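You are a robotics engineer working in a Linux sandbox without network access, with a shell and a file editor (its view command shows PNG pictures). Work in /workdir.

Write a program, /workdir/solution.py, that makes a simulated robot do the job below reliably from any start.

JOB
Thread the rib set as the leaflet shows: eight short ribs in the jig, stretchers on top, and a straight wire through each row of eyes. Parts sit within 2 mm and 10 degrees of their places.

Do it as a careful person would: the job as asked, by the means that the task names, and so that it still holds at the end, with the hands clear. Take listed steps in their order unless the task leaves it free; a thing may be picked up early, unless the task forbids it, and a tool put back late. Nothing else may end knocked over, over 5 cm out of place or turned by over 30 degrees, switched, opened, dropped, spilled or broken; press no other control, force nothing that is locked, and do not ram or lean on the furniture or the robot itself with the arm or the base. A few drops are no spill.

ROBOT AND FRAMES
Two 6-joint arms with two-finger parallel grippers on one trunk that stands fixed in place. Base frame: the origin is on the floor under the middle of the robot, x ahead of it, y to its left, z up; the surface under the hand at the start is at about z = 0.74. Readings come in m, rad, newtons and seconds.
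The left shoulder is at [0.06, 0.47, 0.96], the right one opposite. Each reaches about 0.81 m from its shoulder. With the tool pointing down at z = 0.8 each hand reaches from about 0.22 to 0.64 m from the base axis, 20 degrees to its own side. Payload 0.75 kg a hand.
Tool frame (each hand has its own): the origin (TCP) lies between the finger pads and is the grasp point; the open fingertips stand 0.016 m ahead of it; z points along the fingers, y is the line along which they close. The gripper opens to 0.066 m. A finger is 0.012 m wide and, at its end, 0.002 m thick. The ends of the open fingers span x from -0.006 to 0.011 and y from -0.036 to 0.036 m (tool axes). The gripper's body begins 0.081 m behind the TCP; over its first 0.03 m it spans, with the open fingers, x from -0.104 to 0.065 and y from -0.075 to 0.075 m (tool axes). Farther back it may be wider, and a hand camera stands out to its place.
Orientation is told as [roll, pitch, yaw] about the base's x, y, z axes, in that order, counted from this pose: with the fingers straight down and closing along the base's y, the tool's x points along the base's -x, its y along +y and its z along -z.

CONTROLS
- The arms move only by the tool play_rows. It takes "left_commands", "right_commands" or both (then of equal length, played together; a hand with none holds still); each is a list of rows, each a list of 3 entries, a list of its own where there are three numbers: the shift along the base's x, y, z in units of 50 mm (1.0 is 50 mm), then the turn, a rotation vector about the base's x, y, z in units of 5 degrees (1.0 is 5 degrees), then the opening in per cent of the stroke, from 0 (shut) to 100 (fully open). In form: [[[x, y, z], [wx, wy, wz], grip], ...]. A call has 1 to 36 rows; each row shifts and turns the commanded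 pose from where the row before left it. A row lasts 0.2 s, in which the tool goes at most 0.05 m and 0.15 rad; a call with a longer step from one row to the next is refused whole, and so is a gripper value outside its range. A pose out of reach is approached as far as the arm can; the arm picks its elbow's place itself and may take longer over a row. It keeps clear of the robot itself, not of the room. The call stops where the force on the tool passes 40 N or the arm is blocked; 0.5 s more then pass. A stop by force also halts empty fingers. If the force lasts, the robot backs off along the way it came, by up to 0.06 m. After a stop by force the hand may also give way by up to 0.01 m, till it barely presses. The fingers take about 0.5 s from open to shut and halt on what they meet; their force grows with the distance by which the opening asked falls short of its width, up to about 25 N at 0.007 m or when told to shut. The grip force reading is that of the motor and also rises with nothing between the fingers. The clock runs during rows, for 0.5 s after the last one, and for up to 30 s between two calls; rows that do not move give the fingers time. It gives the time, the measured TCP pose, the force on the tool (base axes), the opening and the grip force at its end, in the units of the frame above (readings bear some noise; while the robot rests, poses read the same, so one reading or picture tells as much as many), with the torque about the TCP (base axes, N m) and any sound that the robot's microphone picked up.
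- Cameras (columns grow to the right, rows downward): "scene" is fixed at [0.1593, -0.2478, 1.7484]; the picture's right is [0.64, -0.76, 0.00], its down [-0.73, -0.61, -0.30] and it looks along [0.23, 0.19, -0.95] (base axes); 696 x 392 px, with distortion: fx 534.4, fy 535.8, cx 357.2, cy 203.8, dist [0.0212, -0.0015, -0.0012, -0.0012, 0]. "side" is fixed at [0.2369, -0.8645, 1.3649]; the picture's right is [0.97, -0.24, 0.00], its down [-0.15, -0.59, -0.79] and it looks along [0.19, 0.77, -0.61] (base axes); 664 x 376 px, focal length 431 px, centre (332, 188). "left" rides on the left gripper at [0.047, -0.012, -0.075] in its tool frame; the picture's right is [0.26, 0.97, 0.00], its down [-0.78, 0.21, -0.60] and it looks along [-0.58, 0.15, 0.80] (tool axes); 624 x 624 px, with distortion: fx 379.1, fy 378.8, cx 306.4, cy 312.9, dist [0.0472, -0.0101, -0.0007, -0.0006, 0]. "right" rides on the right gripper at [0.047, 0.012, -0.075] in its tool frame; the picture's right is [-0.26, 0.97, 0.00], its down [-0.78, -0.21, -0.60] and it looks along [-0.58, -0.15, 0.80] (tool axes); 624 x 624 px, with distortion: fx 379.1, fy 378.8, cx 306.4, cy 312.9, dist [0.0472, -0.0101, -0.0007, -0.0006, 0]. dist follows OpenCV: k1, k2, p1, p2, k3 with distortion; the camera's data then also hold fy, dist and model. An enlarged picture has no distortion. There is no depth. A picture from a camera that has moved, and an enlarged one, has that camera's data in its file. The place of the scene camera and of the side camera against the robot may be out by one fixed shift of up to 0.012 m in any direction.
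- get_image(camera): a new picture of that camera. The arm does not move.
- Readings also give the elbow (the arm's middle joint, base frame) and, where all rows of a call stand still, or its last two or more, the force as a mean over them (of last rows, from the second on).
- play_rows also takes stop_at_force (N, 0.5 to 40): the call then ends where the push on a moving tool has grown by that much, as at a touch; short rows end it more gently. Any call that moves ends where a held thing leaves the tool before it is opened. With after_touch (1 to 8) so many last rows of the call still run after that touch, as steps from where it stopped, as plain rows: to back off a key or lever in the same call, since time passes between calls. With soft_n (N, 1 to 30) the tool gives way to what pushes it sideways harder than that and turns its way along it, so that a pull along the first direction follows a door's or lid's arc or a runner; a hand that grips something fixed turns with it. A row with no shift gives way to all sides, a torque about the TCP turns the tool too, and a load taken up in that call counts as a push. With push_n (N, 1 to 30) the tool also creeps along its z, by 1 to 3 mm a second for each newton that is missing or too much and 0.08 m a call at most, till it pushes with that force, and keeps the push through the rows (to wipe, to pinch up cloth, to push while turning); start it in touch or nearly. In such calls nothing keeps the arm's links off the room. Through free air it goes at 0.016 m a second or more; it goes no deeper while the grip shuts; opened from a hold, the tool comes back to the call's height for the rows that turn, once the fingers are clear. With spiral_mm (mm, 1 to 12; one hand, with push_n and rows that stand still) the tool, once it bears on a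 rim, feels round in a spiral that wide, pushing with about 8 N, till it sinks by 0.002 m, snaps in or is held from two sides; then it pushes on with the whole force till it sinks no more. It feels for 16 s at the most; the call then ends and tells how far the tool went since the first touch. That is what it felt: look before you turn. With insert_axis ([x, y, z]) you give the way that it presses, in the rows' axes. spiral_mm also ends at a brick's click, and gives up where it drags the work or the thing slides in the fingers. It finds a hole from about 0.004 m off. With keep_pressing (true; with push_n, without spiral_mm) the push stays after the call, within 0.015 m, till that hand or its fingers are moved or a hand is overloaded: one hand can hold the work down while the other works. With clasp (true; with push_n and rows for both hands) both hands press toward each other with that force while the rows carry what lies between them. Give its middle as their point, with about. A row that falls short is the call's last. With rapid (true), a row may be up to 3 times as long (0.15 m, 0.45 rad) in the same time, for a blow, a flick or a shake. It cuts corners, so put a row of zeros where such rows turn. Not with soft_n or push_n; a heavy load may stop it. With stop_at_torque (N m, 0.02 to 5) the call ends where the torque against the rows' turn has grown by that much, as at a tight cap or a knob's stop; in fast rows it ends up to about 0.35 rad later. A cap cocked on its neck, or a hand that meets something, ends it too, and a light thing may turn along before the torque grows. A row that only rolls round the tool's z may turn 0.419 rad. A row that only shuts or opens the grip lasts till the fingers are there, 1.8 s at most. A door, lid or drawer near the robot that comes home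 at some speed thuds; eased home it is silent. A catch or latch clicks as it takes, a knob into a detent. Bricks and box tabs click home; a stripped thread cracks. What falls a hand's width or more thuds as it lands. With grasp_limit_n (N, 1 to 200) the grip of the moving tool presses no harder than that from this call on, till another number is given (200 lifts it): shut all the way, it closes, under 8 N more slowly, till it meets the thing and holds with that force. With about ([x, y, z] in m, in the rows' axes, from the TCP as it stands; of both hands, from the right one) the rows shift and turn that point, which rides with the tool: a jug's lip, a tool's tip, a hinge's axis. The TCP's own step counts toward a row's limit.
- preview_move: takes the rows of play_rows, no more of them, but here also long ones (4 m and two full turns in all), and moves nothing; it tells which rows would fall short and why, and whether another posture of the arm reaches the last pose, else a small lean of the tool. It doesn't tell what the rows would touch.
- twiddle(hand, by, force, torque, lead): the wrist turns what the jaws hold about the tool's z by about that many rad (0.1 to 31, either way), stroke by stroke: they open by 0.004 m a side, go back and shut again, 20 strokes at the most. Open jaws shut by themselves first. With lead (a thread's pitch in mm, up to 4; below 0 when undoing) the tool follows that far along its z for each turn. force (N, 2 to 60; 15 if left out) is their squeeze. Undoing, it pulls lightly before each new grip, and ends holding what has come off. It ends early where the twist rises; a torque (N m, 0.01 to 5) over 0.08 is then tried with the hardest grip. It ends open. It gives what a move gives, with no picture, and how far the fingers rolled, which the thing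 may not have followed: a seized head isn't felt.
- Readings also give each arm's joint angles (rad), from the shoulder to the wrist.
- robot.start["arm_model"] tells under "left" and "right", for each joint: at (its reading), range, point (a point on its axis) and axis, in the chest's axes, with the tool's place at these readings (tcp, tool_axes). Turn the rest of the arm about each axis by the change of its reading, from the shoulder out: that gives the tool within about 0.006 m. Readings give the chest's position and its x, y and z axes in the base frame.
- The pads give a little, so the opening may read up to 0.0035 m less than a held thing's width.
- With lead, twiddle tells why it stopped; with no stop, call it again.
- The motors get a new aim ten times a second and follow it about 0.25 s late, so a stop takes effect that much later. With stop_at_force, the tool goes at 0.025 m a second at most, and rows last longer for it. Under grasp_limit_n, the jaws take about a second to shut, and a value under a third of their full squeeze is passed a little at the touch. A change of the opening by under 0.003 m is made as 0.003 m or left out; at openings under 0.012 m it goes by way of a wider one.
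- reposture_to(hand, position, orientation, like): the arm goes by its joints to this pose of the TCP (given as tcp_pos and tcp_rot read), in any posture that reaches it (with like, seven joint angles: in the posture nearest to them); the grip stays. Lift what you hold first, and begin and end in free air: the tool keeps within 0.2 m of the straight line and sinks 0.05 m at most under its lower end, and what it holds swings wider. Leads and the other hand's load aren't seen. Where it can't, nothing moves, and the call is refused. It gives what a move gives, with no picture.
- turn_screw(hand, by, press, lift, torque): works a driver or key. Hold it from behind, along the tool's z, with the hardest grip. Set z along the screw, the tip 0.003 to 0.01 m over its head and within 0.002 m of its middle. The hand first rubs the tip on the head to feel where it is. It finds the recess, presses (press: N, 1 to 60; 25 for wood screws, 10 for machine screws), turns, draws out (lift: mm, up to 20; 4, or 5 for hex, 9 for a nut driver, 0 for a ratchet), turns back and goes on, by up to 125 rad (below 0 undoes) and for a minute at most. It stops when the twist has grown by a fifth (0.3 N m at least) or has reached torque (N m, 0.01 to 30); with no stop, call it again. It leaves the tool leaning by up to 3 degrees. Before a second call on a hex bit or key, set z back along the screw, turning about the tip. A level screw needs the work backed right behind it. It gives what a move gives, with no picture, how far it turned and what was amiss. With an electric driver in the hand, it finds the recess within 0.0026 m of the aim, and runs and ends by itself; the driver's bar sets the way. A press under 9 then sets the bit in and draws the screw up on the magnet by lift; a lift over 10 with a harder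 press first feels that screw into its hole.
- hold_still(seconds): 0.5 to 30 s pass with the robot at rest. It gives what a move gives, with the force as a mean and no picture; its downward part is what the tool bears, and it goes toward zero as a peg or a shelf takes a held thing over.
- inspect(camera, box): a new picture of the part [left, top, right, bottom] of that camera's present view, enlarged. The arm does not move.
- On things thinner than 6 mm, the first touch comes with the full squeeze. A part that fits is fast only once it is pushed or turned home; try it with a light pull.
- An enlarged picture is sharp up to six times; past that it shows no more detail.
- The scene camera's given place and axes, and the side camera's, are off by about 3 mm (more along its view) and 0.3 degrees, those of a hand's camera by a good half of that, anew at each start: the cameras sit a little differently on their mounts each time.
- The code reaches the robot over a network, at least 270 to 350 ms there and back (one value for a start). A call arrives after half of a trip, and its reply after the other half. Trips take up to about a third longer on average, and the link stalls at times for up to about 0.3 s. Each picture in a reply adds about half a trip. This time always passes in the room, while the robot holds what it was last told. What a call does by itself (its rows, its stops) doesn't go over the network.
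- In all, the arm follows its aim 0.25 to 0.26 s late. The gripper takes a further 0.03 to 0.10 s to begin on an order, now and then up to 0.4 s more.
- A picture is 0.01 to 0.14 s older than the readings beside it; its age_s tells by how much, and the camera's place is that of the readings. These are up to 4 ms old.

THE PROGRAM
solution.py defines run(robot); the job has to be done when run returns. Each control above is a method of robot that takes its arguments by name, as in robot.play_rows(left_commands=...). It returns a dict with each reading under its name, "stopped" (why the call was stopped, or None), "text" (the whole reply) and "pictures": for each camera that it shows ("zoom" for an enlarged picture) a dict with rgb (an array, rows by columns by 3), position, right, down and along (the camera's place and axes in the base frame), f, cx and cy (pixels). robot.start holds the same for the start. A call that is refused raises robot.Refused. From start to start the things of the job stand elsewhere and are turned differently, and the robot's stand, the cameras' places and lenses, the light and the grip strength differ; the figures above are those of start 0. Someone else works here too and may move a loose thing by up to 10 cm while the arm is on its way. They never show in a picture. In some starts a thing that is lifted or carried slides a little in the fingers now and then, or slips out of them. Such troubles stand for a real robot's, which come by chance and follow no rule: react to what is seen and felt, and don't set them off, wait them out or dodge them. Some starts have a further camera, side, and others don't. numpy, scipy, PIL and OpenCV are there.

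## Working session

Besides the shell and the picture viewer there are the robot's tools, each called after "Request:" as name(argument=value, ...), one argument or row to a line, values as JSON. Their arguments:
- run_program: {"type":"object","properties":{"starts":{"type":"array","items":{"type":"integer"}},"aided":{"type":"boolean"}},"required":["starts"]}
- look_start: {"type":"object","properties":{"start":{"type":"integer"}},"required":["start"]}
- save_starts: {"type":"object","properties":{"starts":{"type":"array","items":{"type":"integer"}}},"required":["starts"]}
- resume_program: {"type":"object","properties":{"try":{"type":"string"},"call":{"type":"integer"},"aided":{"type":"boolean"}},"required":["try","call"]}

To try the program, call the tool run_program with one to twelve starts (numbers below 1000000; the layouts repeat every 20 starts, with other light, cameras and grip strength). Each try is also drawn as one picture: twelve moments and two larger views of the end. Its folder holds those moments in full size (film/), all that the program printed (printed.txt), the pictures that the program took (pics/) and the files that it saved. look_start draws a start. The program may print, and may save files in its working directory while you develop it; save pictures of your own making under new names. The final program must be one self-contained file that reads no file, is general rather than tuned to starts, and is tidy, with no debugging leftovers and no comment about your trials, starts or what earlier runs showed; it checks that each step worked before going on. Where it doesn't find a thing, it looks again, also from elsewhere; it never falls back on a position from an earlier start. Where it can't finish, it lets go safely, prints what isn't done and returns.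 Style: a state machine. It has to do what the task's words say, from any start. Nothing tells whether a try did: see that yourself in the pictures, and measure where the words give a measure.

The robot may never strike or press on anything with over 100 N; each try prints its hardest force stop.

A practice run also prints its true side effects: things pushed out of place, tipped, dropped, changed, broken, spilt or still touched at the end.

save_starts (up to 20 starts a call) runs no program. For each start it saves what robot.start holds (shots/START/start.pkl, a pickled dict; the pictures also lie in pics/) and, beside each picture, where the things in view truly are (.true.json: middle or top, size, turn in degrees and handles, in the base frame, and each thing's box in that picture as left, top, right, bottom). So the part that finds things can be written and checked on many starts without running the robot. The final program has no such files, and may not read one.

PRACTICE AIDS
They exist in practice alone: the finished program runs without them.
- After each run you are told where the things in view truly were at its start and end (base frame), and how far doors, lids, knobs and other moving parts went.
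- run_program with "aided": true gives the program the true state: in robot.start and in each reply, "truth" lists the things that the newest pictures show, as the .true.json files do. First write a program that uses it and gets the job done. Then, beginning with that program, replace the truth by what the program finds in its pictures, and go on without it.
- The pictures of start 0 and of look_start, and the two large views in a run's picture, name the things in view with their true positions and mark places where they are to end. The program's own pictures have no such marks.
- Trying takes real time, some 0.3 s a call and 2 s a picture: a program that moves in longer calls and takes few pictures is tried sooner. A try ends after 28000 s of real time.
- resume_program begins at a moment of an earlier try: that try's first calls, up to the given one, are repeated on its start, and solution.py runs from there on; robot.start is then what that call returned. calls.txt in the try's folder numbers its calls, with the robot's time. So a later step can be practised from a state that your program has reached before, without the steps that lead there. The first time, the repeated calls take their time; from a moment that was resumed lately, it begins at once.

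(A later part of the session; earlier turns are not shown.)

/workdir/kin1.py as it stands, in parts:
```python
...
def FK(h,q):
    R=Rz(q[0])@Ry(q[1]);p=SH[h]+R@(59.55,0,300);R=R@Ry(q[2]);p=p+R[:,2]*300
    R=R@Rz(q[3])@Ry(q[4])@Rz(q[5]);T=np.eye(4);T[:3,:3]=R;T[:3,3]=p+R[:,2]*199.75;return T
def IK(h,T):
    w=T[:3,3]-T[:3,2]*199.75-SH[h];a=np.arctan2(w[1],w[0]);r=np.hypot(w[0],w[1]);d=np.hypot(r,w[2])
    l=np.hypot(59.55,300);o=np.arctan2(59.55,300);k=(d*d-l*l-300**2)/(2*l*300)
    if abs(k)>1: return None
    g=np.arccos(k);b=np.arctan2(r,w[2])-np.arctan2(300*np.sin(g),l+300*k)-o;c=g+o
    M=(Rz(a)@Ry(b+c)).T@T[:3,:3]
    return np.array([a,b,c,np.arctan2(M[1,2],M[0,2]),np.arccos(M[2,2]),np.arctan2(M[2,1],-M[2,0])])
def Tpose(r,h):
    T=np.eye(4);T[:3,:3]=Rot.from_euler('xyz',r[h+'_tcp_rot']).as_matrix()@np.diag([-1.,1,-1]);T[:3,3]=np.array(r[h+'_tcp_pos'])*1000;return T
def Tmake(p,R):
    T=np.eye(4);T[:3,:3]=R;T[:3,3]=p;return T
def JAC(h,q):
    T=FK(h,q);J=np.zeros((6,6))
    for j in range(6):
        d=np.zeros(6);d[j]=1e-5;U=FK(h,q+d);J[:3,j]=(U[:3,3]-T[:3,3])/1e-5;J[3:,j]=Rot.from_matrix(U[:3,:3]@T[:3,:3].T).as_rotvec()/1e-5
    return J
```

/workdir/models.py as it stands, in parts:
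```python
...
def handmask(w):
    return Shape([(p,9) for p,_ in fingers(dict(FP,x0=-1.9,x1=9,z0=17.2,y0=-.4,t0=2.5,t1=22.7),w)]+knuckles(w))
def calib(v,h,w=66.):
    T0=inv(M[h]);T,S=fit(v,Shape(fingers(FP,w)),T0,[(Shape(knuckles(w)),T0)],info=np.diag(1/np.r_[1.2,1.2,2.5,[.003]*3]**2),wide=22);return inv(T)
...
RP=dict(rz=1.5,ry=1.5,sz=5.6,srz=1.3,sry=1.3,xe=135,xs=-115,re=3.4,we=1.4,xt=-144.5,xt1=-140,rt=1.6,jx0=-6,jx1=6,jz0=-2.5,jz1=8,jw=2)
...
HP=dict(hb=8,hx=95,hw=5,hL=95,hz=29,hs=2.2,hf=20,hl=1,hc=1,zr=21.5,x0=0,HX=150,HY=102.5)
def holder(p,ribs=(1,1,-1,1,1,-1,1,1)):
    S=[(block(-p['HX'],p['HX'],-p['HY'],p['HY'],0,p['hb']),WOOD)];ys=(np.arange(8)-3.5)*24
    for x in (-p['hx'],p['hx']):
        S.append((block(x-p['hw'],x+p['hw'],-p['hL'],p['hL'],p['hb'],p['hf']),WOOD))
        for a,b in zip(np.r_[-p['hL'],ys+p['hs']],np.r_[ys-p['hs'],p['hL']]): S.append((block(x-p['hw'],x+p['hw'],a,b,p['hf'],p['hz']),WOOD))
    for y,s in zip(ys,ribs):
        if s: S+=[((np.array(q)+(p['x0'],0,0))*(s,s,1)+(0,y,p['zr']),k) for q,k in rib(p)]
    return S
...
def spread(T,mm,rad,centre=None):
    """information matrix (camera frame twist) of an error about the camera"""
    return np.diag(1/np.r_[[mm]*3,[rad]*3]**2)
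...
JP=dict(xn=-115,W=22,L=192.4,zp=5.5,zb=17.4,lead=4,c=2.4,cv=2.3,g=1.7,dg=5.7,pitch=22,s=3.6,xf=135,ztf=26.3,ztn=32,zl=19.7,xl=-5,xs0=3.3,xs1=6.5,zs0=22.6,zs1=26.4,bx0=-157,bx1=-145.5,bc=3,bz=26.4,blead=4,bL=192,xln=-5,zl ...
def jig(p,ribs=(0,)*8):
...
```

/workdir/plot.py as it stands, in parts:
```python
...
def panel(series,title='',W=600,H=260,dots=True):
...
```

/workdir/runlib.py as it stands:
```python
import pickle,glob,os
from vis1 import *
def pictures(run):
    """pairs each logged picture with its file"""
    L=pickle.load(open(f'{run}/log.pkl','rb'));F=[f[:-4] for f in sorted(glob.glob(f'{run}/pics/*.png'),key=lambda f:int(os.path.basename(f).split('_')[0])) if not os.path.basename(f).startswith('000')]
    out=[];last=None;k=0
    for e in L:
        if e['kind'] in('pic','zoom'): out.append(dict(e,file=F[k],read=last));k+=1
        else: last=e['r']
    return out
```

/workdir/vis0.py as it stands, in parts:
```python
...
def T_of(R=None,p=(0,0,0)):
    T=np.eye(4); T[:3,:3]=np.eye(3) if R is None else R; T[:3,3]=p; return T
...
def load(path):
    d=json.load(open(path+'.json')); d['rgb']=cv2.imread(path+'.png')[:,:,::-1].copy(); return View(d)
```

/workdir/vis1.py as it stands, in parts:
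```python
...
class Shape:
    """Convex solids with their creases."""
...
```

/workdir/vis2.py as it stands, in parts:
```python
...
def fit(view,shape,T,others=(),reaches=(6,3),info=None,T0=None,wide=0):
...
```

View /workdir/tmp/m2.png

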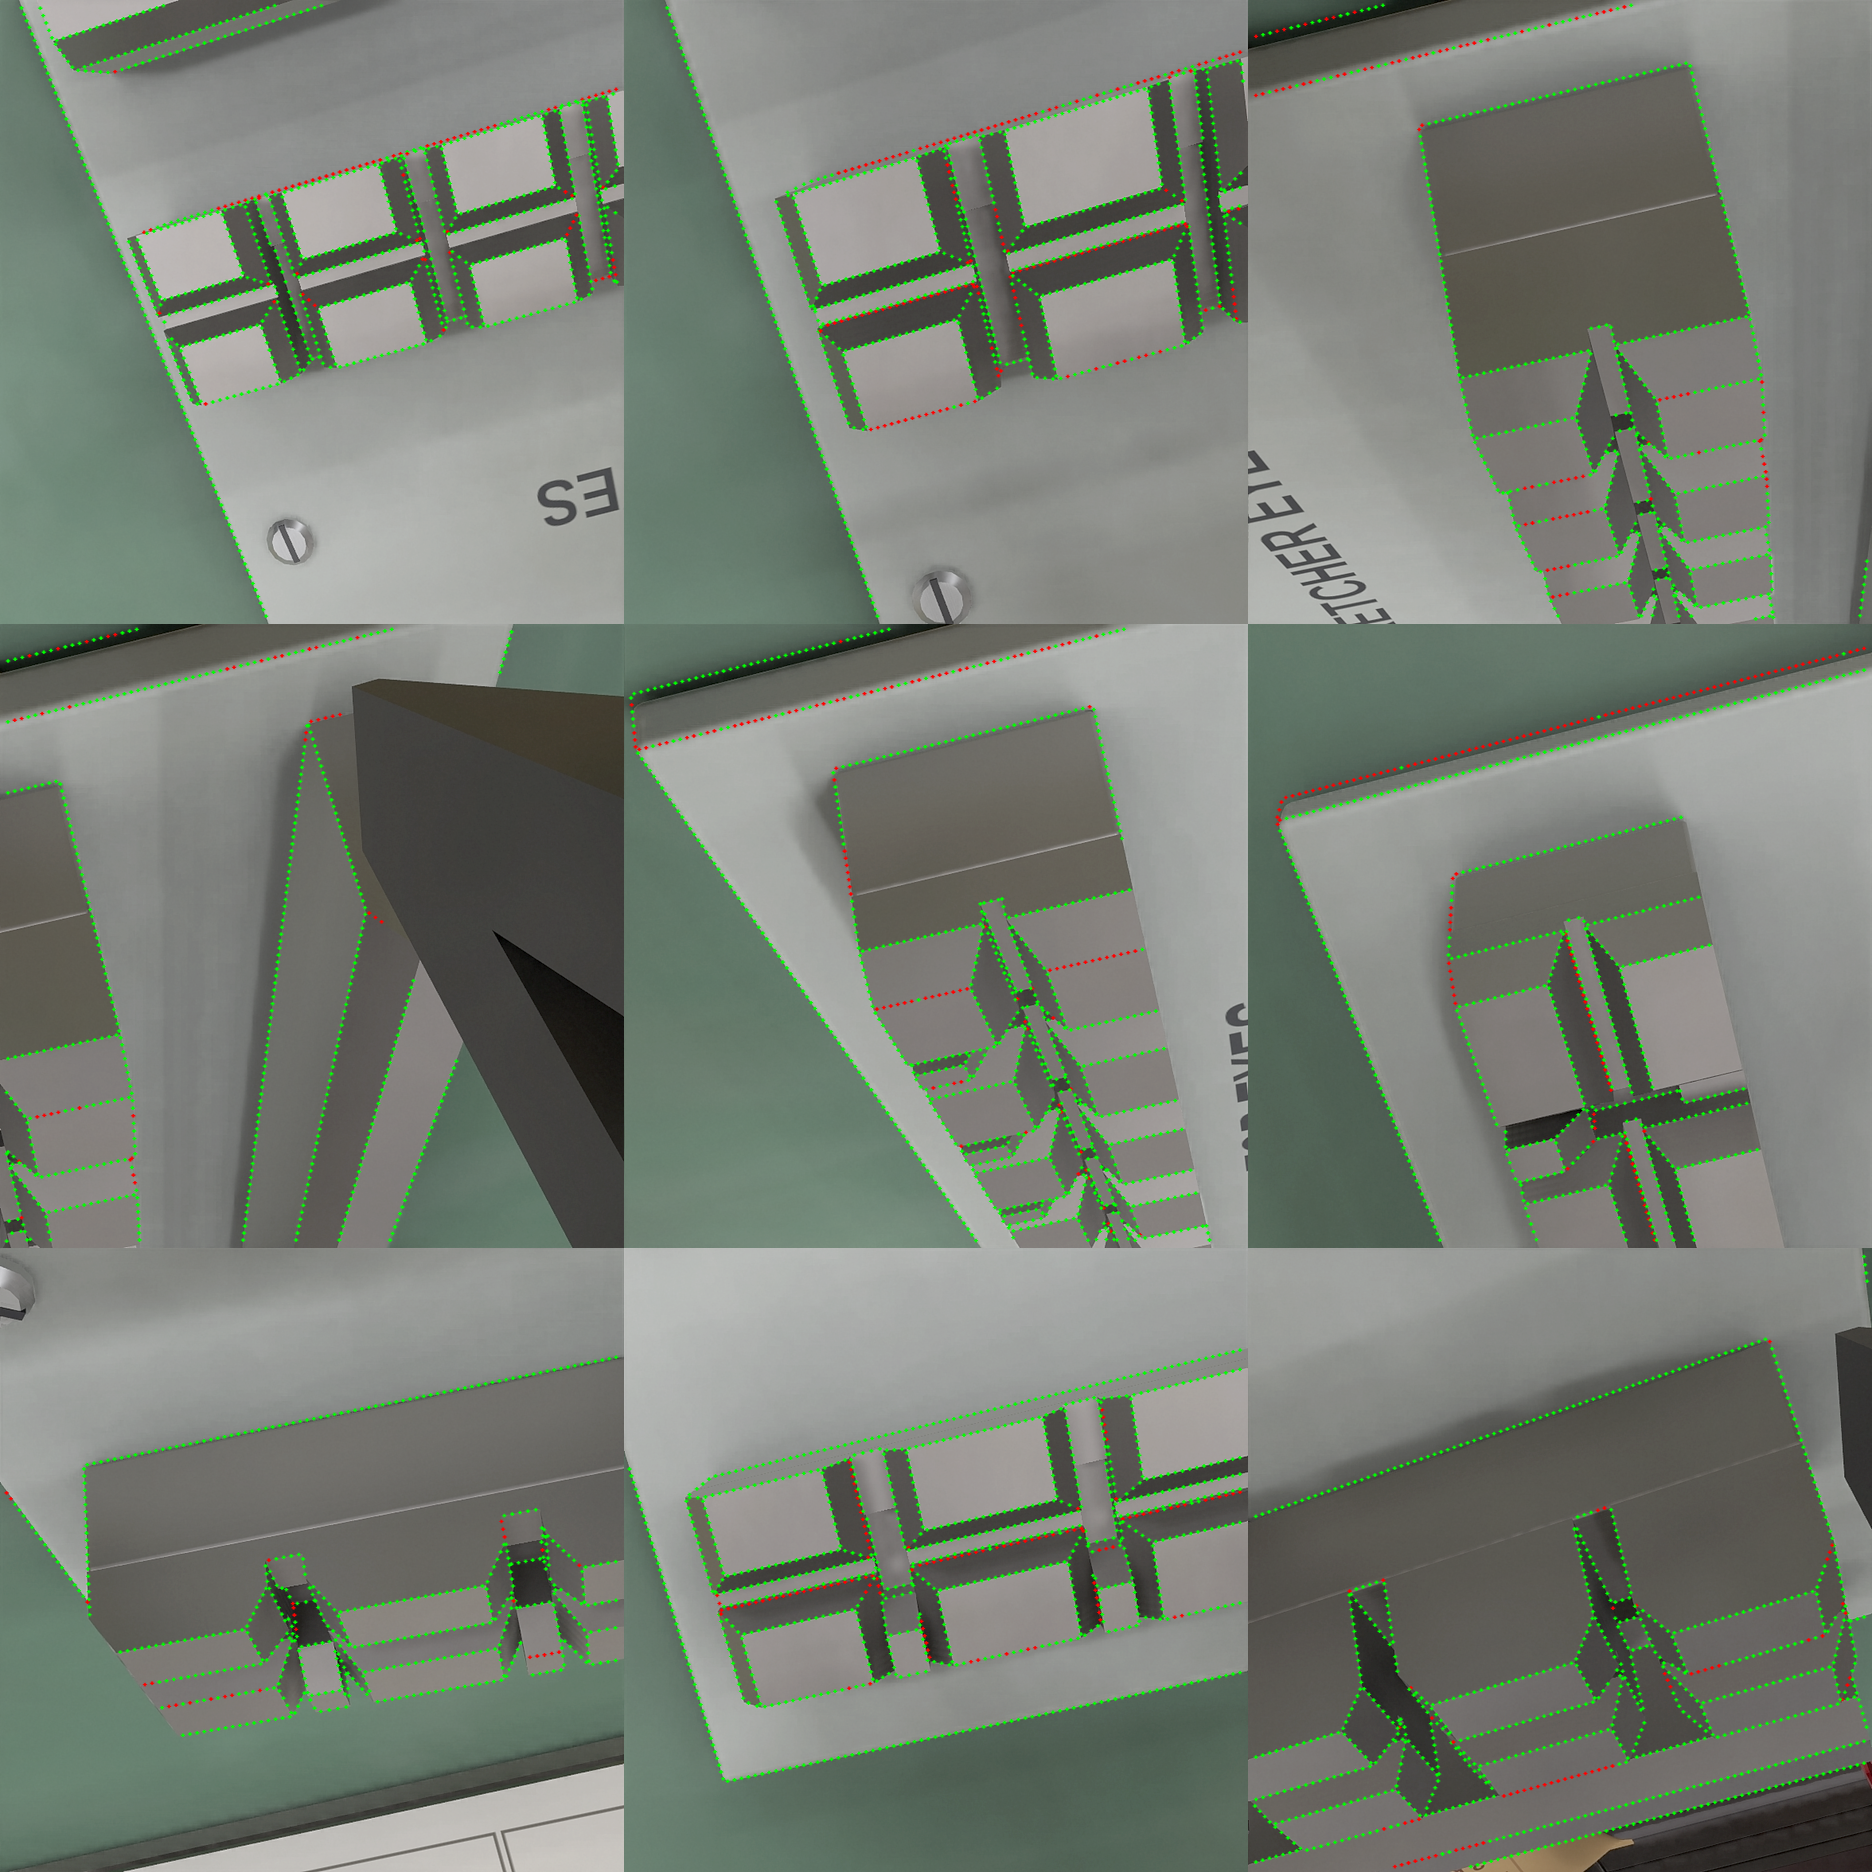

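```bash
cd /workdir && cat >> models.py <<'EOF'
JP.update({'xn': -115, 'W': 22, 'L': 192, 'zp': 5.4, 'zb': 17.5, 'lead': 4.0, 'c': 2.47, 'cv': 2.2, 'g': 1.75, 'dg': 5.75, 'pitch': 22.0, 's': 3.57, 'xf': 135.0, 'ztf': 26.46, 'ztn': 32.0, 'zl': 19.9, 'xl': -5, 'xs0': 3.47, 'xs1': 6.48, 'zs0': 22.45, 'zs1': 26.46, 'bx0': -154, 'bx1': -145.25, 'bc': 3, 'bz': 26.46, 'blead': 4.0, 'bL': 192, 'xln': -5, 'zln': 19.9, 'PX': 159.8, 'PY': 104.9})
EOF
cat > err1.py <<'EOF'
from models import *
from kin1 import *
from plot import panel
hm=handmask(66.);sh=Shape(jig(JP));hs=Shape(holder(dict(RP,**HP)))
P=pictures('runs/004_start3')
mount={h:calib(load([p for p in P if p['tag']=='finger 100' and p['cam']==h][0]['file']),h) for h in M}
Tj=T_of(None,(410,35,740.5));Th=T_of(None,(410,295,740.4));out=[]
for p in P:
    if p['tag'] in('jig','loop','rand','holder'):
        s,To=(hs,Th) if p['tag']=='holder' else (sh,Tj)
        v=load(p['file']);h=p['cam'];Tr=Tpose(p['read'],h);T=inv(Tr@mount[h])@To;o=[(hm,inv(mount[h]))]
        T,S=fit(v,s,T,o,wide=50,info=spread(T,6,.04));T,S=fit(v,s,T,o,wide=12,info=spread(T,3,.01));T,S=fit(v,s,T,o,(3,))
        Tt=To@inv(T)@inv(mount[h]);qt=IK(h,Tt);qr=IK(h,Tr);qc=IK(h,Tmake(p['cmd'][h][0]*1000,p['cmd'][h][1]))
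        e=np.r_[Tt[:3,3]-Tr[:3,3],np.degrees(Rot.from_matrix(Tt[:3,:3]@Tr[:3,:3].T).as_rotvec())]
        out.append(dict(h=h,tag=p['tag'],Tt=Tt,Tr=Tr,qt=qt,qr=qr,qc=qc,e=e,n=p['n']))
        print(h[0],p['tag'],round(S['w'].mean(),2),e,((qt-qr+np.pi)%(2*np.pi)-np.pi)*1000//1,(qr-qc)*1000//1,qr if p['tag'] in('jig','holder') else '')
pickle.dump(out,open('tmp/err1.pkl','wb'))
EOF
python err1.py
```

```text
l jig 0.9 [-1.18 -1.8   1.56 -1.08  0.45  0.11] [  2.  -7.   6. -20. -11.   8.] [ 4. -1. 20.  2. -9.  2.] [-0.91  0.67  1.37  0.17  1.01 -0.99]
l loop 0.91 [-1.21 -1.77  1.71 -1.01  0.65  0.15] [  3.  -6.   2. -23.  -6.  10.] [ -3.   6.  17.   6. -16. -10.] 
l loop 0.89 [-0.93 -2.19  2.21 -1.06  0.58  0.12] [  3.  -6.   0. -23.  -6.  10.] [-6. 12. 18.  4. -9. -6.] 
l loop 0.9 [-1.16 -1.94  1.8  -1.04  0.55  0.11] [  3.  -6.   2. -22.  -7.   9.] [ -4.  17.  19.   3. -18.  -7.] 
l loop 0.88 [-0.86 -1.78  1.78 -0.99  0.5   0.05] [  3.  -6.   2. -20.  -7.   9.] [ -3.  22.  14.   5. -14.  -7.] 
l loop 0.89 [-1.06 -1.77  1.75 -1.08  0.63  0.08] [  4.  -6.   2. -24.  -7.  11.] [  3.  16.   8.   8. -10.   4.] 
l loop 0.88 [-1.18 -2.06  1.71 -1.03  0.54  0.08] [  2.  -6.   2. -22.  -7.   9.] [ 3.  8. 10. 10. -5.  2.] 
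l loop 0.9 [-1.33 -1.85  1.45 -1.11  0.52  0.05] [  3.  -7.   5. -22. -11.  10.] [-1.  3. 11. 13. -7. -4.] 
l loop 0.89 [-1.33 -1.8   1.86 -1.05  0.57  0.1 ] [  3.  -7.   4. -22.  -8.  10.] [-1.  3.  6. 12. -1. -4.] 
l loop 0.89 [-1.42 -1.95  1.62 -1.08  0.55  0.14] [  2.  -7.   4. -22. -10.   9.] [ 0.  1.  3.  9. -3. -4.] 
l loop 0.89 [-1.28 -1.91  1.47 -1.08  0.55  0.12] [  3.  -7.   4. -23. -10.  10.] [ 0. -4.  8. 14. -7. -5.] 
l loop 0.89 [-1.34 -1.71  1.64 -1.    0.41  0.1 ] [  2.  -8.   6. -19. -11.   8.] [  0.  -5.  11.  16. -12.  -6.] 
l loop 0.87 [-1.39 -1.93  0.99 -1.02  0.4   0.16] [  1.  -6.   6. -19. -12.   6.] [ 3. -1.  6. 11.  0. -2.] 
l loop 0.87 [-1.16 -1.87  1.53 -1.1   0.42  0.14] [  2.  -7.   6. -20. -13.   8.] [ -4.   7.  11.   9.  -7. -11.] 
l loop 0.89 [-1.25 -1.74  1.63 -1.11  0.49  0.2 ] [  3.  -8.   6. -21. -12.   8.] [ -6.  13.  16.   5. -10. -11.] 
l loop 0.88 [-1.11 -1.63  1.53 -1.02  0.41  0.11] [  2.  -7.   6. -19. -11.   8.] [ -6.  18.  13.   4. -11.  -7.] 
l loop 0.9 [-1.41 -2.18  1.69 -1.09  0.51  0.14] [  2.  -7.   4. -22. -10.   8.] [ -5.  22.  18.   2. -10.  -7.] 
l rand 0.89 [-1.32 -1.9   1.62 -1.    0.51  0.15] [  2.  -6.   4. -21.  -8.   8.] [  5.  20.  12.   4. -16.  -8.] 
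l rand 0.91 [-1.15 -1.75  1.76 -1.03  0.5   0.19] [  2.  -7.   4. -21.  -8.   8.] [ -2.  17.   9.  -2. -10.   5.] 
l rand 0.91 [-1.35 -1.87  1.49 -1.02  0.51  0.11] [  2.  -7.   4. -21.  -9.   8.] [-1.  3. 15.  4. -7. -7.] 
l rand 0.9 [-1.33 -1.66  1.91 -1.11  0.49  0.17] [  3.  -8.   7. -22. -11.   9.] [  2.  16.  28.  11. -12. -18.] 
l rand 0.89 [-1.15 -1.92  2.09 -1.02  0.54  0.19] [  2.  -7.   2. -22.  -6.   8.] [  6.  16.  16.   5. -17.   4.] 
l rand 0.89 [-1.14 -1.83  1.91 -1.09  0.49  0.12] [  3.  -7.   5. -22. -10.   9.] [  5.   8.  24.   4. -11.   5.] 
l rand 0.9 [-1.35 -1.8   1.51 -1.05  0.45  0.14] [  2.  -7.   6. -20. -11.   7.] [ -4.   2.   9.  10. -13.  -4.] 
l rand 0.9 [-1.61 -1.98  1.68 -1.06  0.62  0.13] [  2.  -7.   3. -23.  -7.  10.] [ -3.  18.   2.   7.  -6. -10.] 
l rand 0.9 [-1.42 -1.79  1.25 -1.13  0.51  0.05] [  2.  -8.   7. -22. -13.   9.] [ 2.  0.  7.  5. -7. -9.] 
l rand 0.9 [-1.49 -1.77  1.64 -1.07  0.54  0.13] [  2.  -8.   5. -22.  -9.   8.] [ -2.   4.   8.   7. -11.   3.] 
l jig 0.79 [-1.18 -1.75  1.   -1.14  0.31 -0.01] [  2.  -8.  10. -17. -17.   9.] [ -2.  20.  19.  11. -20.  -5.] [-1.    0.65  1.37  0.01  1.14 -1.  ]
l jig 0.89 [-0.27 -1.84  1.74 -1.21  0.41  0.17] [  4.  -6.   4. -22.  -9.   9.] [ -1.  -7.  26.   5. -16.  -8.] [-0.76  0.78  1.15  0.01  1.22 -0.77]
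l jig 0.81 [-2.16 -0.79 -0.21 -0.82  0.75 -0.27] [  2.  -9.  12. -19. -17.   7.] [-5. -1. 24.  7. -6. -4.] [-1.07  0.83  1.17  0.56  0.97 -1.34]
l jig 0.66 [-1.16 -1.67  0.56 -1.37  0.22 -0.06] [  3. -11.  17. -20. -24.  11.] [  1.   5.   5. -16.   4.   1.] [-0.92  0.74  1.19 -0.02  1.23  0.65]
l jig 0.8 [-1.35 -1.4   1.1  -1.24 -0.02  0.03] [  1. -13.  18. -15. -24.   7.] [ -6.  46. -35.  -6.  42. -10.] [-0.89  0.7   1.3  -0.01  1.2   2.07]
l jig 0.8 [-1.37 -1.82  1.08 -1.07 -0.06  0.06] [ -1. -10.  12. -12. -20.   4.] [  2.  43. -31. -11.  40.  12.] [-0.96  0.64  1.49 -0.01  1.07  2.01]
l jig 0.66 [-1.21 -1.6   0.63 -1.34  0.13 -0.  ] [  2. -12.  19. -18. -25.   9.] [  0.   9.  -1. -18.   7.  14.] [-0.92  0.75  1.18 -0.02  1.23  0.67]
l jig 0.71 [ 0.17 -0.89  2.06 -0.85 -0.47  0.5 ] [ -1. -10.  10. -10. -19.   1.] [  1.  21.  -8. -14.  12.  10.] [-0.89  0.39  1.95 -0.29  0.64  0.9 ]
l jig 0.85 [-0.82 -1.73  1.08 -1.23  0.32  0.03] [  3.  -8.   8. -19. -16.   8.] [-7. -1. 16.  8. -8. -2.] [-0.94  0.52  1.38  0.01  1.25 -0.93]
l jig 0.72 [-1.49 -2.07  0.62 -1.01  0.25  0.25] [  0.  -6.   7. -16. -16.   4.] [ -7.   5.   8.   9.  -4. -10.] [-1.08  0.51  1.69  0.01  0.95 -1.09]
l holder 0.8 [-1.38 -1.7  -0.16 -1.22 -0.31 -0.03] [  1. -11.  13. -16. -20.   8.] [ -6.  12.   0.   1.  -7. -12.] [-0.62 -0.01  1.98  0.    1.18 -0.62]
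l holder 0.76 [-0.91 -1.51 -0.07 -1.01 -0.16  0.33] [  1.  -6.   9. -17. -18.   7.] [-2. -7.  2.  3. -7. -6.] [-0.74  0.18  2.18  0.    0.77 -0.75]
l holder 0.78 [-0.18 -1.07  0.   -1.04 -0.38  0.3 ] [  3.  -7.  11. -17. -21.   9.] [-5. -4. 12.  0. -6. -9.] [-0.54  0.44  1.86  0.    0.85 -0.55]
l holder 0.82 [ 0.33 -0.38  0.18 -1.06 -0.51  0.24] [  5.  -7.  11. -19. -20.  12.] [ -6.  -6.  29.  -2. -19. -10.] [-0.31  0.57  1.62 -0.    0.95 -0.32]
l holder 0.66 [ 0.33  0.52  0.58 -0.68 -0.93  0.47] [  7.  -9.  13. -20. -20.  16.] [ -3.  25. -11. -15.  19.   1.] [-0.1   0.31  2.02 -0.25  0.84  1.64]
l holder 0.66 [ 0.16  2.38 -0.51  0.06 -1.02  1.  ] [ 10.  -7.  15. -27. -22.  25.] [ -8.  13. -14.   6.  20. -20.] [ 0.12  0.26  2.39 -0.72  0.7   2.29]
l holder 0.62 [ 1.39  1.44 -0.22 -0.59 -1.08  0.76] [  8.  -5.  13. -26. -20.  23.] [  4.  11.   2. -10.  18.   9.] [ 0.08  0.59  1.75 -0.56  0.94  2.03]
l holder 0.85 [ 0.01 -0.76 -0.02 -1.14 -0.59  0.19] [  5.  -9.  12. -18. -22.  12.] [ -1.  13.  21.  -4. -14.  -1.] [-0.38  0.23  1.94 -0.    0.99 -0.38]
r jig 0.91 [ 2.35 -6.21  1.71  0.04  1.31 -3.77] [-14.   1. -15.  21.  36.  33.] [ -8. -33.  62.  -2. -29.  -5.] [ 1.01  0.7   1.33 -0.36  0.95  1.19]
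r loop 0.91 [ 1.92 -6.2   1.38  0.09  1.23 -3.72] [-13.  -1. -10.  19.  32.  36.] [-10. -26.  52.  -4. -27. -10.] 
r loop 0.89 [ 2.07 -6.24  1.73 -0.07  1.35 -3.78] [-14.   1. -15.  21.  38.  34.] [ -9. -19.  47.  -5. -22.  -7.] 
r loop 0.91 [ 2.35 -6.01  1.74 -0.09  1.41 -3.81] [-14.   2. -17.  21.  39.  34.] [ -9. -14.  51.  -3. -29.  -7.] 
r loop 0.91 [ 2.21 -6.21  1.65 -0.07  1.37 -3.74] [-14.   1. -14.  21.  36.  34.] [ -7.  -8.  53. -11. -31.  -4.] 
r loop 0.9 [ 2.48 -6.23  1.99 -0.12  1.48 -3.77] [-15.   2. -17.  23.  40.  32.] [ -1. -16.  47.   1. -22.   4.] 
r loop 0.53 [-13.5   -6.65  -1.42  -0.4    3.53  -4.53] [ 2. -9.  6. 54. 52. 46.] [  3. -22.  40.  -1. -18.   9.] 
r loop 0.89 [ 2.56 -6.18  1.23 -0.07  1.4  -3.82] [-14.   3. -17.  20.  38.  35.] [  2. -28.  36.   5. -26.  -1.] 
r loop 0.51 [-14.62  -7.38  -2.36  -0.13   3.23  -4.42] [  4. -15.  22.  48.  39.  52.] [  4. -30.  37.  -3. -26.   9.] 
r loop 0.51 [-17.62  -7.05  -2.6   -0.24   2.86  -4.25] [ 12. -19.  32.  39.  35.  62.] [  3. -29.  32.   1. -22.   6.] 
r loop 0.91 [ 2.57 -6.38  1.51  0.04  1.42 -3.8 ] [-15.   2. -17.  24.  38.  31.] [  2. -28.  38.   3. -23.   4.] 
r loop 0.89 [ 2.47 -6.26  1.5   0.11  1.41 -3.84] [-14.   2. -17.  25.  38.  31.] [  2. -28.  37.  -2. -25.   9.] 
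r loop 0.9 [ 2.61 -6.39  1.01  0.18  1.27 -3.87] [-14.   2. -14.  22.  34.  34.] [  2. -29.  32.   3. -20.   4.] 
r loop 0.88 [ 2.46 -6.18  1.25  0.06  1.31 -3.87] [-14.   2. -17.  22.  37.  33.] [ -5. -23.  42.  -1. -31.  -8.] 
r loop 0.9 [ 2.56 -6.23  1.87  0.1   1.45 -3.84] [-15.   1. -18.  26.  38.  29.] [ -9. -16.  46.   1. -20. -11.] 
r loop 0.89 [ 2.52 -6.29  1.62  0.01  1.28 -3.86] [-14.   2. -16.  22.  37.  33.] [ -9. -11.  51.  -7. -32.  -9.] 
r loop 0.89 [ 2.32 -6.27  1.74 -0.02  1.27 -3.8 ] [-14.   1. -15.  21.  37.  33.] [ -8.  -6.  48.  -4. -24.  -6.] 
r rand 0.9 [ 2.11 -5.97  1.59 -0.03  1.56 -3.79] [-14.   2. -18.  24.  39.  32.] [ -2. -13.  37.  -2. -22.   0.] 
r rand 0.91 [ 1.87 -6.14  1.43 -0.06  1.23 -3.8 ] [-13.   1. -13.  18.  35.  37.] [  3. -20.  48.  -7. -26.  -6.] 
r rand 0.89 [ 2.72 -6.16  1.87  0.03  1.45 -3.87] [-15.   2. -20.  25.  41.  30.] [ -8. -14.  33.   0. -24.  -2.] 
r rand 0.93 [ 2.64 -6.01  1.41  0.12  1.29 -3.8 ] [-14.   2. -16.  21.  36.  33.] [ -4. -20.  34.  -1. -20. -10.] 
r rand 0.89 [ 2.72 -5.89  2.    0.1   1.37 -3.72] [-15.   1. -17.  23.  36.  31.] [ -1. -17.  50.   5. -22.  -1.] 
r rand 0.54 [-14.85 -12.77  -6.14   2.89   2.03  -3.95] [ -6. -56. 120.  39. -77.  68.] [ -7. -28.  49.  -7. -30.  -8.] 
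r rand 0.89 [ 2.72 -6.37  1.72  0.02  1.44 -3.89] [-15.   2. -18.  24.  40.  32.] [  1. -11.  38.  -2. -27.   8.] 
r rand 0.91 [ 2.45 -6.18  1.64  0.11  1.43 -3.78] [-14.   1. -16.  25.  37.  30.] [  0. -17.  53.   2. -32.  -2.] 
r rand 0.91 [ 2.28 -5.84  1.94  0.02  1.39 -3.81] [-14.   1. -17.  22.  38.  34.] [ -4. -29.  56.   5. -24. -11.] 
r rand 0.91 [ 2.21 -6.29  1.64  0.07  1.24 -3.77] [-13.   0. -13.  21.  35.  33.] [ -9. -27.  42.   3. -19.   5.] 
r jig 0.87 [ 1.65 -5.44  2.58 -0.99  1.59 -3.35] [-16.   1. -13.  17.  39.  35.] [ -7.  -7.  31.   0. -21.  -1.] [1.05 0.6  1.42 0.   1.13 1.06]
r jig 0.75 [ 0.89 -4.5   2.18 -0.95  1.99 -3.22] [-15.  -1.  -9.  17.  37.  36.] [ -9.   5.  -2.  33.  31. -26.] [ 1.03  0.44  1.82  0.16  0.77 -0.65]
r jig 0.7 [ 0.45 -1.61  0.84 -0.1   2.76 -2.72] [-11.  19. -38.  18.  50.  44.] [-11.  -2.  10.  22.  39. -18.] [ 0.62  0.83  1.11  0.26  1.11 -1.06]
r jig 0.66 [ 0.75 -4.61  2.58 -0.73  1.59 -3.14] [-13.   5. -19.  16.  38.  39.] [-11.  22.   1.  30.  34. -23.] [ 0.88  0.78  1.07  0.03  1.35 -0.7 ]
r jig 0.91 [ 1.33 -5.24  2.48 -0.72  1.64 -3.18] [-14.   6. -20.  15.  41.  37.] [ -9.  -3.  37.   7. -21. -11.] [0.88 0.76 1.1  0.01 1.29 0.88]
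```

```bash
cd /workdir && cat > an4.py <<'EOF'
import pickle,numpy as np,cv2
from kin1 import *
from plot import panel
L=pickle.load(open('runs/004_start3/log.pkl','rb'));ims=[]
for h in ('left','right'):
    E=[e for e in L if e.get('h')==h]
    i0=1 if h=='left' else 2
    E=E[i0-1:i0+48+41+3]
    qr=np.array([IK(h,Tpose(e['r'],h)) for e in E]);qc=np.array([IK(h,Tmake(e['cmd'][h][0]*1000,e['cmd'][h][1])) for e in E])
    ims.append(np.vstack([panel([(qc[:,j]-qc[0,j])*1000,(qr[:,j]-qc[0,j]-np.mean(qr[:,j]-qc[:,j]))*1000,(qr[:,j]-qc[:,j]-np.mean(qr[:,j]-qc[:,j]))*1000],f'{h} {j}',950,300) for j in range(6)]))
cv2.imwrite('tmp/m.png',np.hstack(ims))
EOF
python an4.py
```

```text
(no output)
```

View /workdir/tmp/m.png

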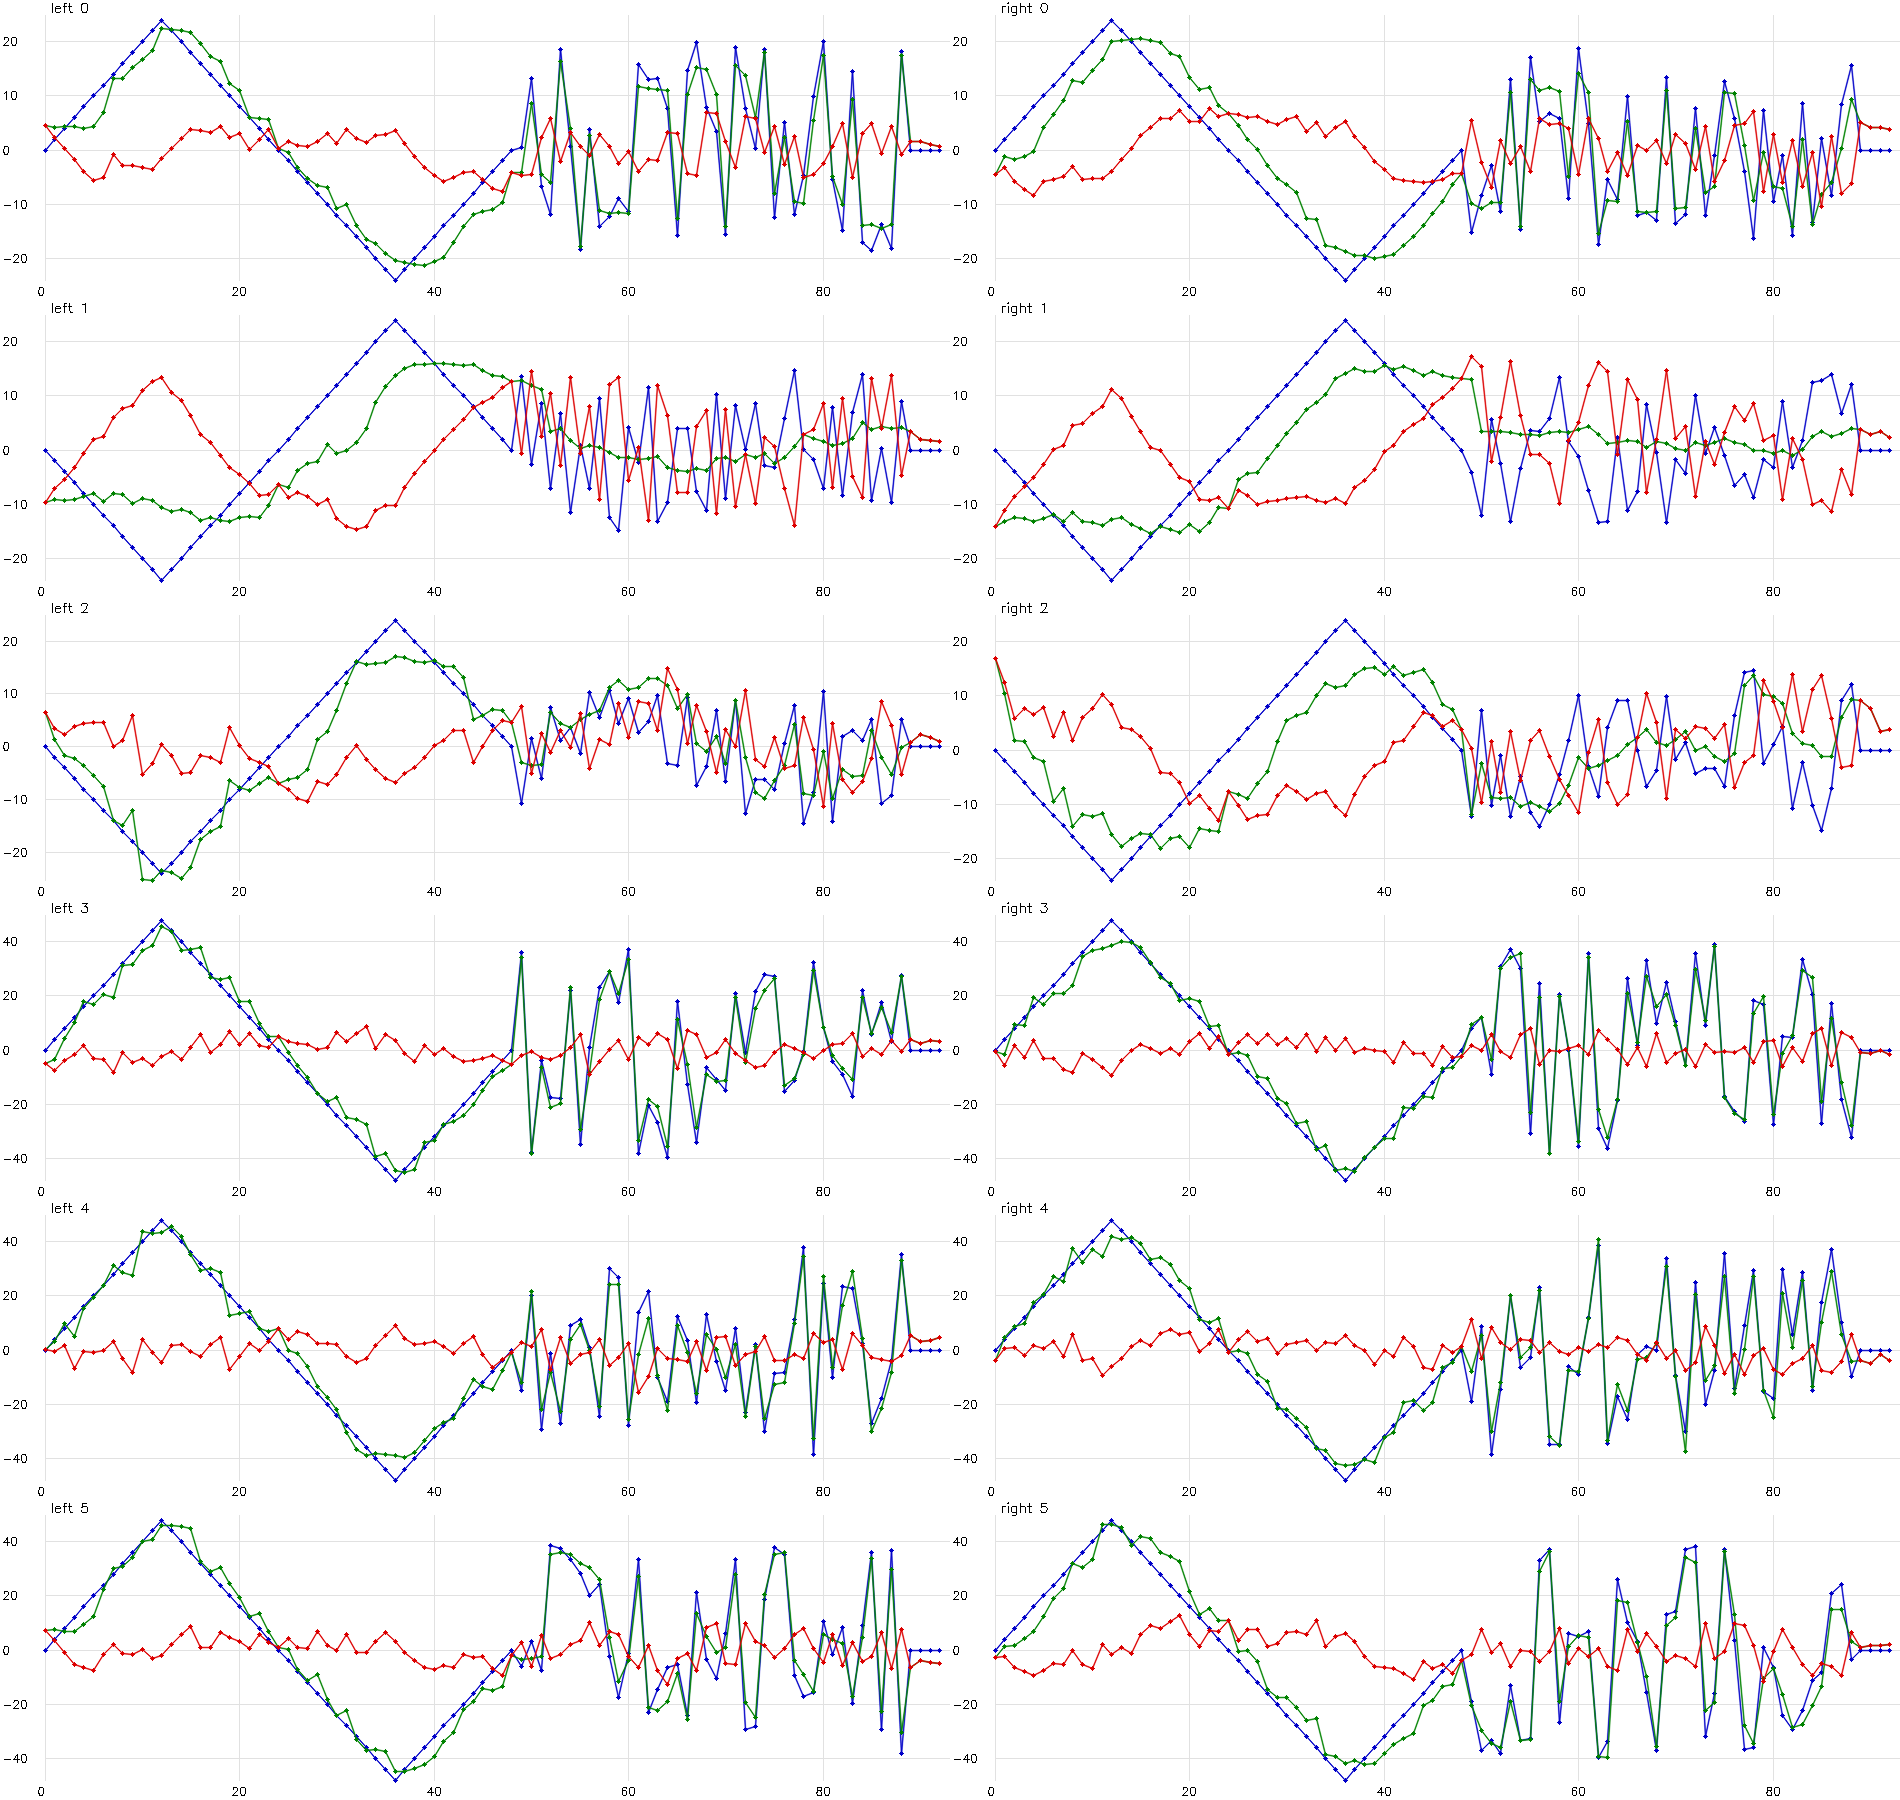

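```bash
cd /workdir && cat > an5.py <<'EOF'
import pickle,numpy as np,cv2
from kin1 import *
from plot import panel
np.set_printoptions(precision=2,suppress=True,linewidth=170)
L=pickle.load(open('runs/004_start3/log.pkl','rb'));ims=[]
for h in ('left','right'):
    E=[e for e in L if e.get('h')==h]
    i0=1 if h=='left' else 2
    E=E[i0-1:i0+48+41+3]
    Tr=np.array([Tpose(e['r'],h) for e in E]);Tc=np.array([Tmake(e['cmd'][h][0]*1000,e['cmd'][h][1]) for e in E])
    qr=np.array([IK(h,T) for T in Tr]);qc=np.array([IK(h,T) for T in Tc])
    qj=np.array([e['r'][h+'_joint angles'] for e in E])[:,[0,1,3,4,5,6]]*([-1,1,1,-1,1,-1] if h=='left' else 1)
    print('joint reading - IK of pose, sd',((qj-qr)*1000).std(0),((qj-qr)*1000).mean(0))
    x=lambda T:np.c_[T[:,:3,3]-Tc[0,:3,3],Rot.from_matrix(T[:,:3,:3]@Tc[0,:3,:3].T).as_rotvec()*1000]
    xr,xc=x(Tr),x(Tc)
    d2=np.diff(qr[:48],2,axis=0)*1000;print('joint sd',d2.std(0)/6**.5);print(np.corrcoef(d2.T))
    d2=np.diff(xr[:48],2,axis=0);print('cart sd',d2.std(0)/6**.5);print(np.corrcoef(d2.T))
    ims.append(np.vstack([panel([(qc[:,j]-qc[0,j])*1000,(qr[:,j]-qc[0,j]-np.mean(qr[:,j]-qc[:,j]))*1000,(qj[:,j]-qc[0,j]-np.mean(qj[:,j]-qc[:,j]))*1000],f'{h} {j}',950,300) for j in range(6)]))
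cv2.imwrite('tmp/m.png',np.hstack(ims))
EOF
python an5.py
```

```text
joint reading - IK of pose, sd [0.64 0.82 1.13 0.96 1.16 0.93] [ 0.1   0.08 -0.39 -0.82  0.66  1.55]
joint sd [0.99 0.68 1.83 2.67 2.83 2.21]
[[ 1.    0.   -0.14 -0.46  0.08  0.52]
 [ 0.    1.   -0.48 -0.24  0.44 -0.2 ]
 [-0.14 -0.48  1.    0.03 -0.77 -0.12]
 [-0.46 -0.24  0.03  1.    0.   -0.2 ]
 [ 0.08  0.44 -0.77  0.    1.    0.09]
 [ 0.52 -0.2  -0.12 -0.2   0.09  1.  ]]
cart sd [0.48 0.44 0.47 2.19 2.25 2.25]
[[ 1.    0.22  0.58  0.04 -0.54 -0.31]
 [ 0.22  1.   -0.09  0.65  0.14 -0.05]
 [ 0.58 -0.09  1.    0.17 -0.34 -0.27]
 [ 0.04  0.65  0.17  1.   -0.13 -0.28]
 [-0.54  0.14 -0.34 -0.13  1.    0.58]
 [-0.31 -0.05 -0.27 -0.28  0.58  1.  ]]
joint reading - IK of pose, sd [0.61 0.79 1.28 0.96 1.37 1.31] [-0.07  0.05 -0.04  0.73  0.08 -1.53]
joint sd [0.84 0.73 1.64 3.08 3.07 2.64]
[[ 1.    0.08 -0.01 -0.65  0.06  0.55]
 [ 0.08  1.   -0.71  0.13  0.66 -0.21]
 [-0.01 -0.71  1.   -0.35 -0.76  0.03]
 [-0.65  0.13 -0.35  1.    0.43 -0.39]
 [ 0.06  0.66 -0.76  0.43  1.   -0.13]
 [ 0.55 -0.21  0.03 -0.39 -0.13  1.  ]]
cart sd [0.39 0.38 0.33 2.32 2.69 2.59]
[[ 1.    0.33  0.32  0.33 -0.66  0.44]
 [ 0.33  1.    0.64  0.68 -0.5   0.04]
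 [ 0.32  0.64  1.    0.42 -0.36 -0.19]
 [ 0.33  0.68  0.42  1.   -0.13 -0.25]
 [-0.66 -0.5  -0.36 -0.13  1.   -0.52]
 [ 0.44  0.04 -0.19 -0.25 -0.52  1.  ]]
```

```bash
cd /workdir && cat > an6.py <<'EOF'
import pickle,numpy as np
from kin1 import *
from scipy.optimize import least_squares
np.set_printoptions(precision=1,suppress=True,linewidth=170)
R0=np.diag([-1.,1,-1])
def grav(h,q):
    T=FK(h,q);rad=np.array([np.cos(q[0]),np.sin(q[0]),0]);u=np.sin(q[1]+.196);f=np.sin(q[1]+q[2]);t=T[:3,2]@rad
    J=JAC(h,q);return u,f,t,-J[2,3]/200,-J[2,4]/200
for run,s in (('runs/004_start3',3),('runs/003_start0',0)):
  L=pickle.load(open(run+'/log.pkl','rb'));st=pickle.load(open(f'shots/{s}/start.pkl','rb'))
  for h in ('left','right'):
    E=[e for e in L if e.get('h')==h and e['kind']=='rows']
    if run.endswith('0'): E=E[:12]
    if len(E)<8: continue
    T0=Tpose(st,h);qr=np.array([IK(h,Tpose(e['r'],h)) for e in E]);G=np.array([grav(h,q) for q in qr])
    def res(x,ret=False):
        out=[];qprev=IK(h,T0);D=[]
        Rfix=T0[:3,:3].T@R0
        qc=np.array([IK(h,Tmake(e['cmd'][h][0]*1000+x[:3],e['cmd'][h][1]@Rfix)) for e in E])
        for e,q,c,g in zip(E,qr,qc,G):
            u,f,t,w3,w4=g;b=np.array([0,x[3]*u+x[4]*f+x[5]*t,x[6]*f+x[7]*t,x[8]*w3,x[9]*w4,0])/1000;fr=x[10:16]/1000
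            lo,hi=c+b-fr,c+b+fr;pred=np.clip(qprev,lo,hi);out.append((q-pred)*1000);qprev=q
        return np.array(out) if ret else np.r_[np.ravel(out),(x[3:10]-[8,8,3,15,5,5,5])/10]
    r=least_squares(res,np.r_[0,0,8,8,8,3,15,5,5,5,4,13,8,4,4,5],loss='soft_l1',f_scale=3)
    print(run,h,'off',r.x[:3],'sag',r.x[3:10],'fric',r.x[10:],'sd',res(r.x,True).std(0),T0[:3,3]+r.x[:3]);print(res(r.x,True)[-14:])
EOF
python an6.py
```

```text
runs/004_start3 left off [ 3.5 -2.7  2.6] sag [14.9 -0.3 -8.7 23.4  5.1 10.9 11.8] fric [ 3.4 11.6  6.   2.6  2.2  5.3] sd [2.4 3.  4.  2.8 3.9 3.7] [ 321.2  333.4 1052.8]
[[ -7.8   4.6  -3.5  -0.7  -0.1  -2.8]
 [ -4.8   2.   -5.9  -2.1   1.7  -2.2]
 [ -6.7   0.5  -5.3  12.2  -1.2 -13.8]
 [ -8.9   1.   -2.4   3.4   2.1  -1.1]
 [ -9.5  -3.4   1.5  -0.4   1.   -4.7]
 [ -0.6  -0.5  -6.9  -2.7   4.5  -0.5]
 [ -3.2   4.2  -2.4   0.   -0.4  -2.3]
 [  0.6   3.1  -7.   -2.4   6.7   1.5]
 [ -0.4  -1.    8.3   0.   -5.9  -1.9]
 [ -1.8  -1.9   1.9  -1.4  -7.2  -1.6]
 [ -2.3 -10.9   1.5   0.4  -5.2  -2.6]
 [  2.    2.3   4.7  -2.7  -4.9  10.1]
 [ -2.   -1.   14.1   1.5  -2.   -2.2]
 [ -5.2  -0.3  -1.6   2.8   3.5  -6.1]]
runs/004_start3 right off [-0.4 -2.7 11.8] sag [ 16.4  14.6  -4.2   6.5  10.    7.  -23. ] fric [ 5.1 12.1  9.   2.3  2.2 -8.9] sd [1.8 1.3 3.1 2.7 4.1 6.2] [ 286.8  -16.1 1061.7]
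[[ -0.2  -0.2  -0.5   0.2   0.5   1.4]
 [ -0.2   0.3  -1.3   0.3   0.9   0.8]
 [ -0.9  -1.1   0.9   1.1  -2.   -0.8]
 [  0.2  -3.    5.9   3.3  -5.3   1.4]
 [  1.    2.3  -1.1   2.4   0.8  10. ]
 [ -4.   -2.2   4.6   4.5   3.7  -2.1]
 [  6.5   0.9  -6.7   3.5   6.5  -5.2]
 [  1.1  -0.9   4.1   0.9  -4.8  -5.3]
 [ -0.   -3.2   7.5  -2.3 -10.3  -6. ]
 [  0.3   4.    1.    7.3  -0.1 -13.2]
 [  2.3  -3.1   2.3   2.3   0.4   5.1]
 [  2.2  -0.1   0.6   0.1  -2.    6.5]
 [  5.8   4.1  -6.1  -0.9   4.3  -5.5]
 [  1.2   4.8 -10.6  -1.1   6.8  -5.5]]
runs/003_start0 right off [-0.9 -0.7  9.9] sag [16.5 13.7  8.3  2.9  2.4  3.6  5.7] fric [ 4.2 11.8  7.5  3.5  0.   4.4] sd [1.6 2.3 2.3 2.4 2.8 3.8] [ 331.  -121.  1039.9]
[[-1.3  2.9 -0.6 -0.3  1.  -1.5]
 [-1.5  1.9 -1.5 -0.5  5.1 -1. ]
 [ 3.8 -0.9 -1.2  6.   5.7  1.4]
 [ 1.2  5.  -0.   0.4  0.2 -6.2]
 [ 0.6 -1.5  0.   0.1 -0.1  0.7]
 [-1.  -1.9  1.1  2.4  1.8 -3.1]
 [ 2.  -2.4  1.9  0.3 -2.9  4.7]
 [ 2.3  2.5 -6.   2.2  5.  -5.8]
 [ 0.9  1.2  3.7 -3.5 -2.9 -3.3]
 [-0.6  1.8 -1.5  4.7 -0.5 -9.5]
 [ 2.  -1.9  1.7  0.3 -1.  -1.1]
 [-0.7 -0.5 -0.2  1.3 -0.8 -6.5]]
```

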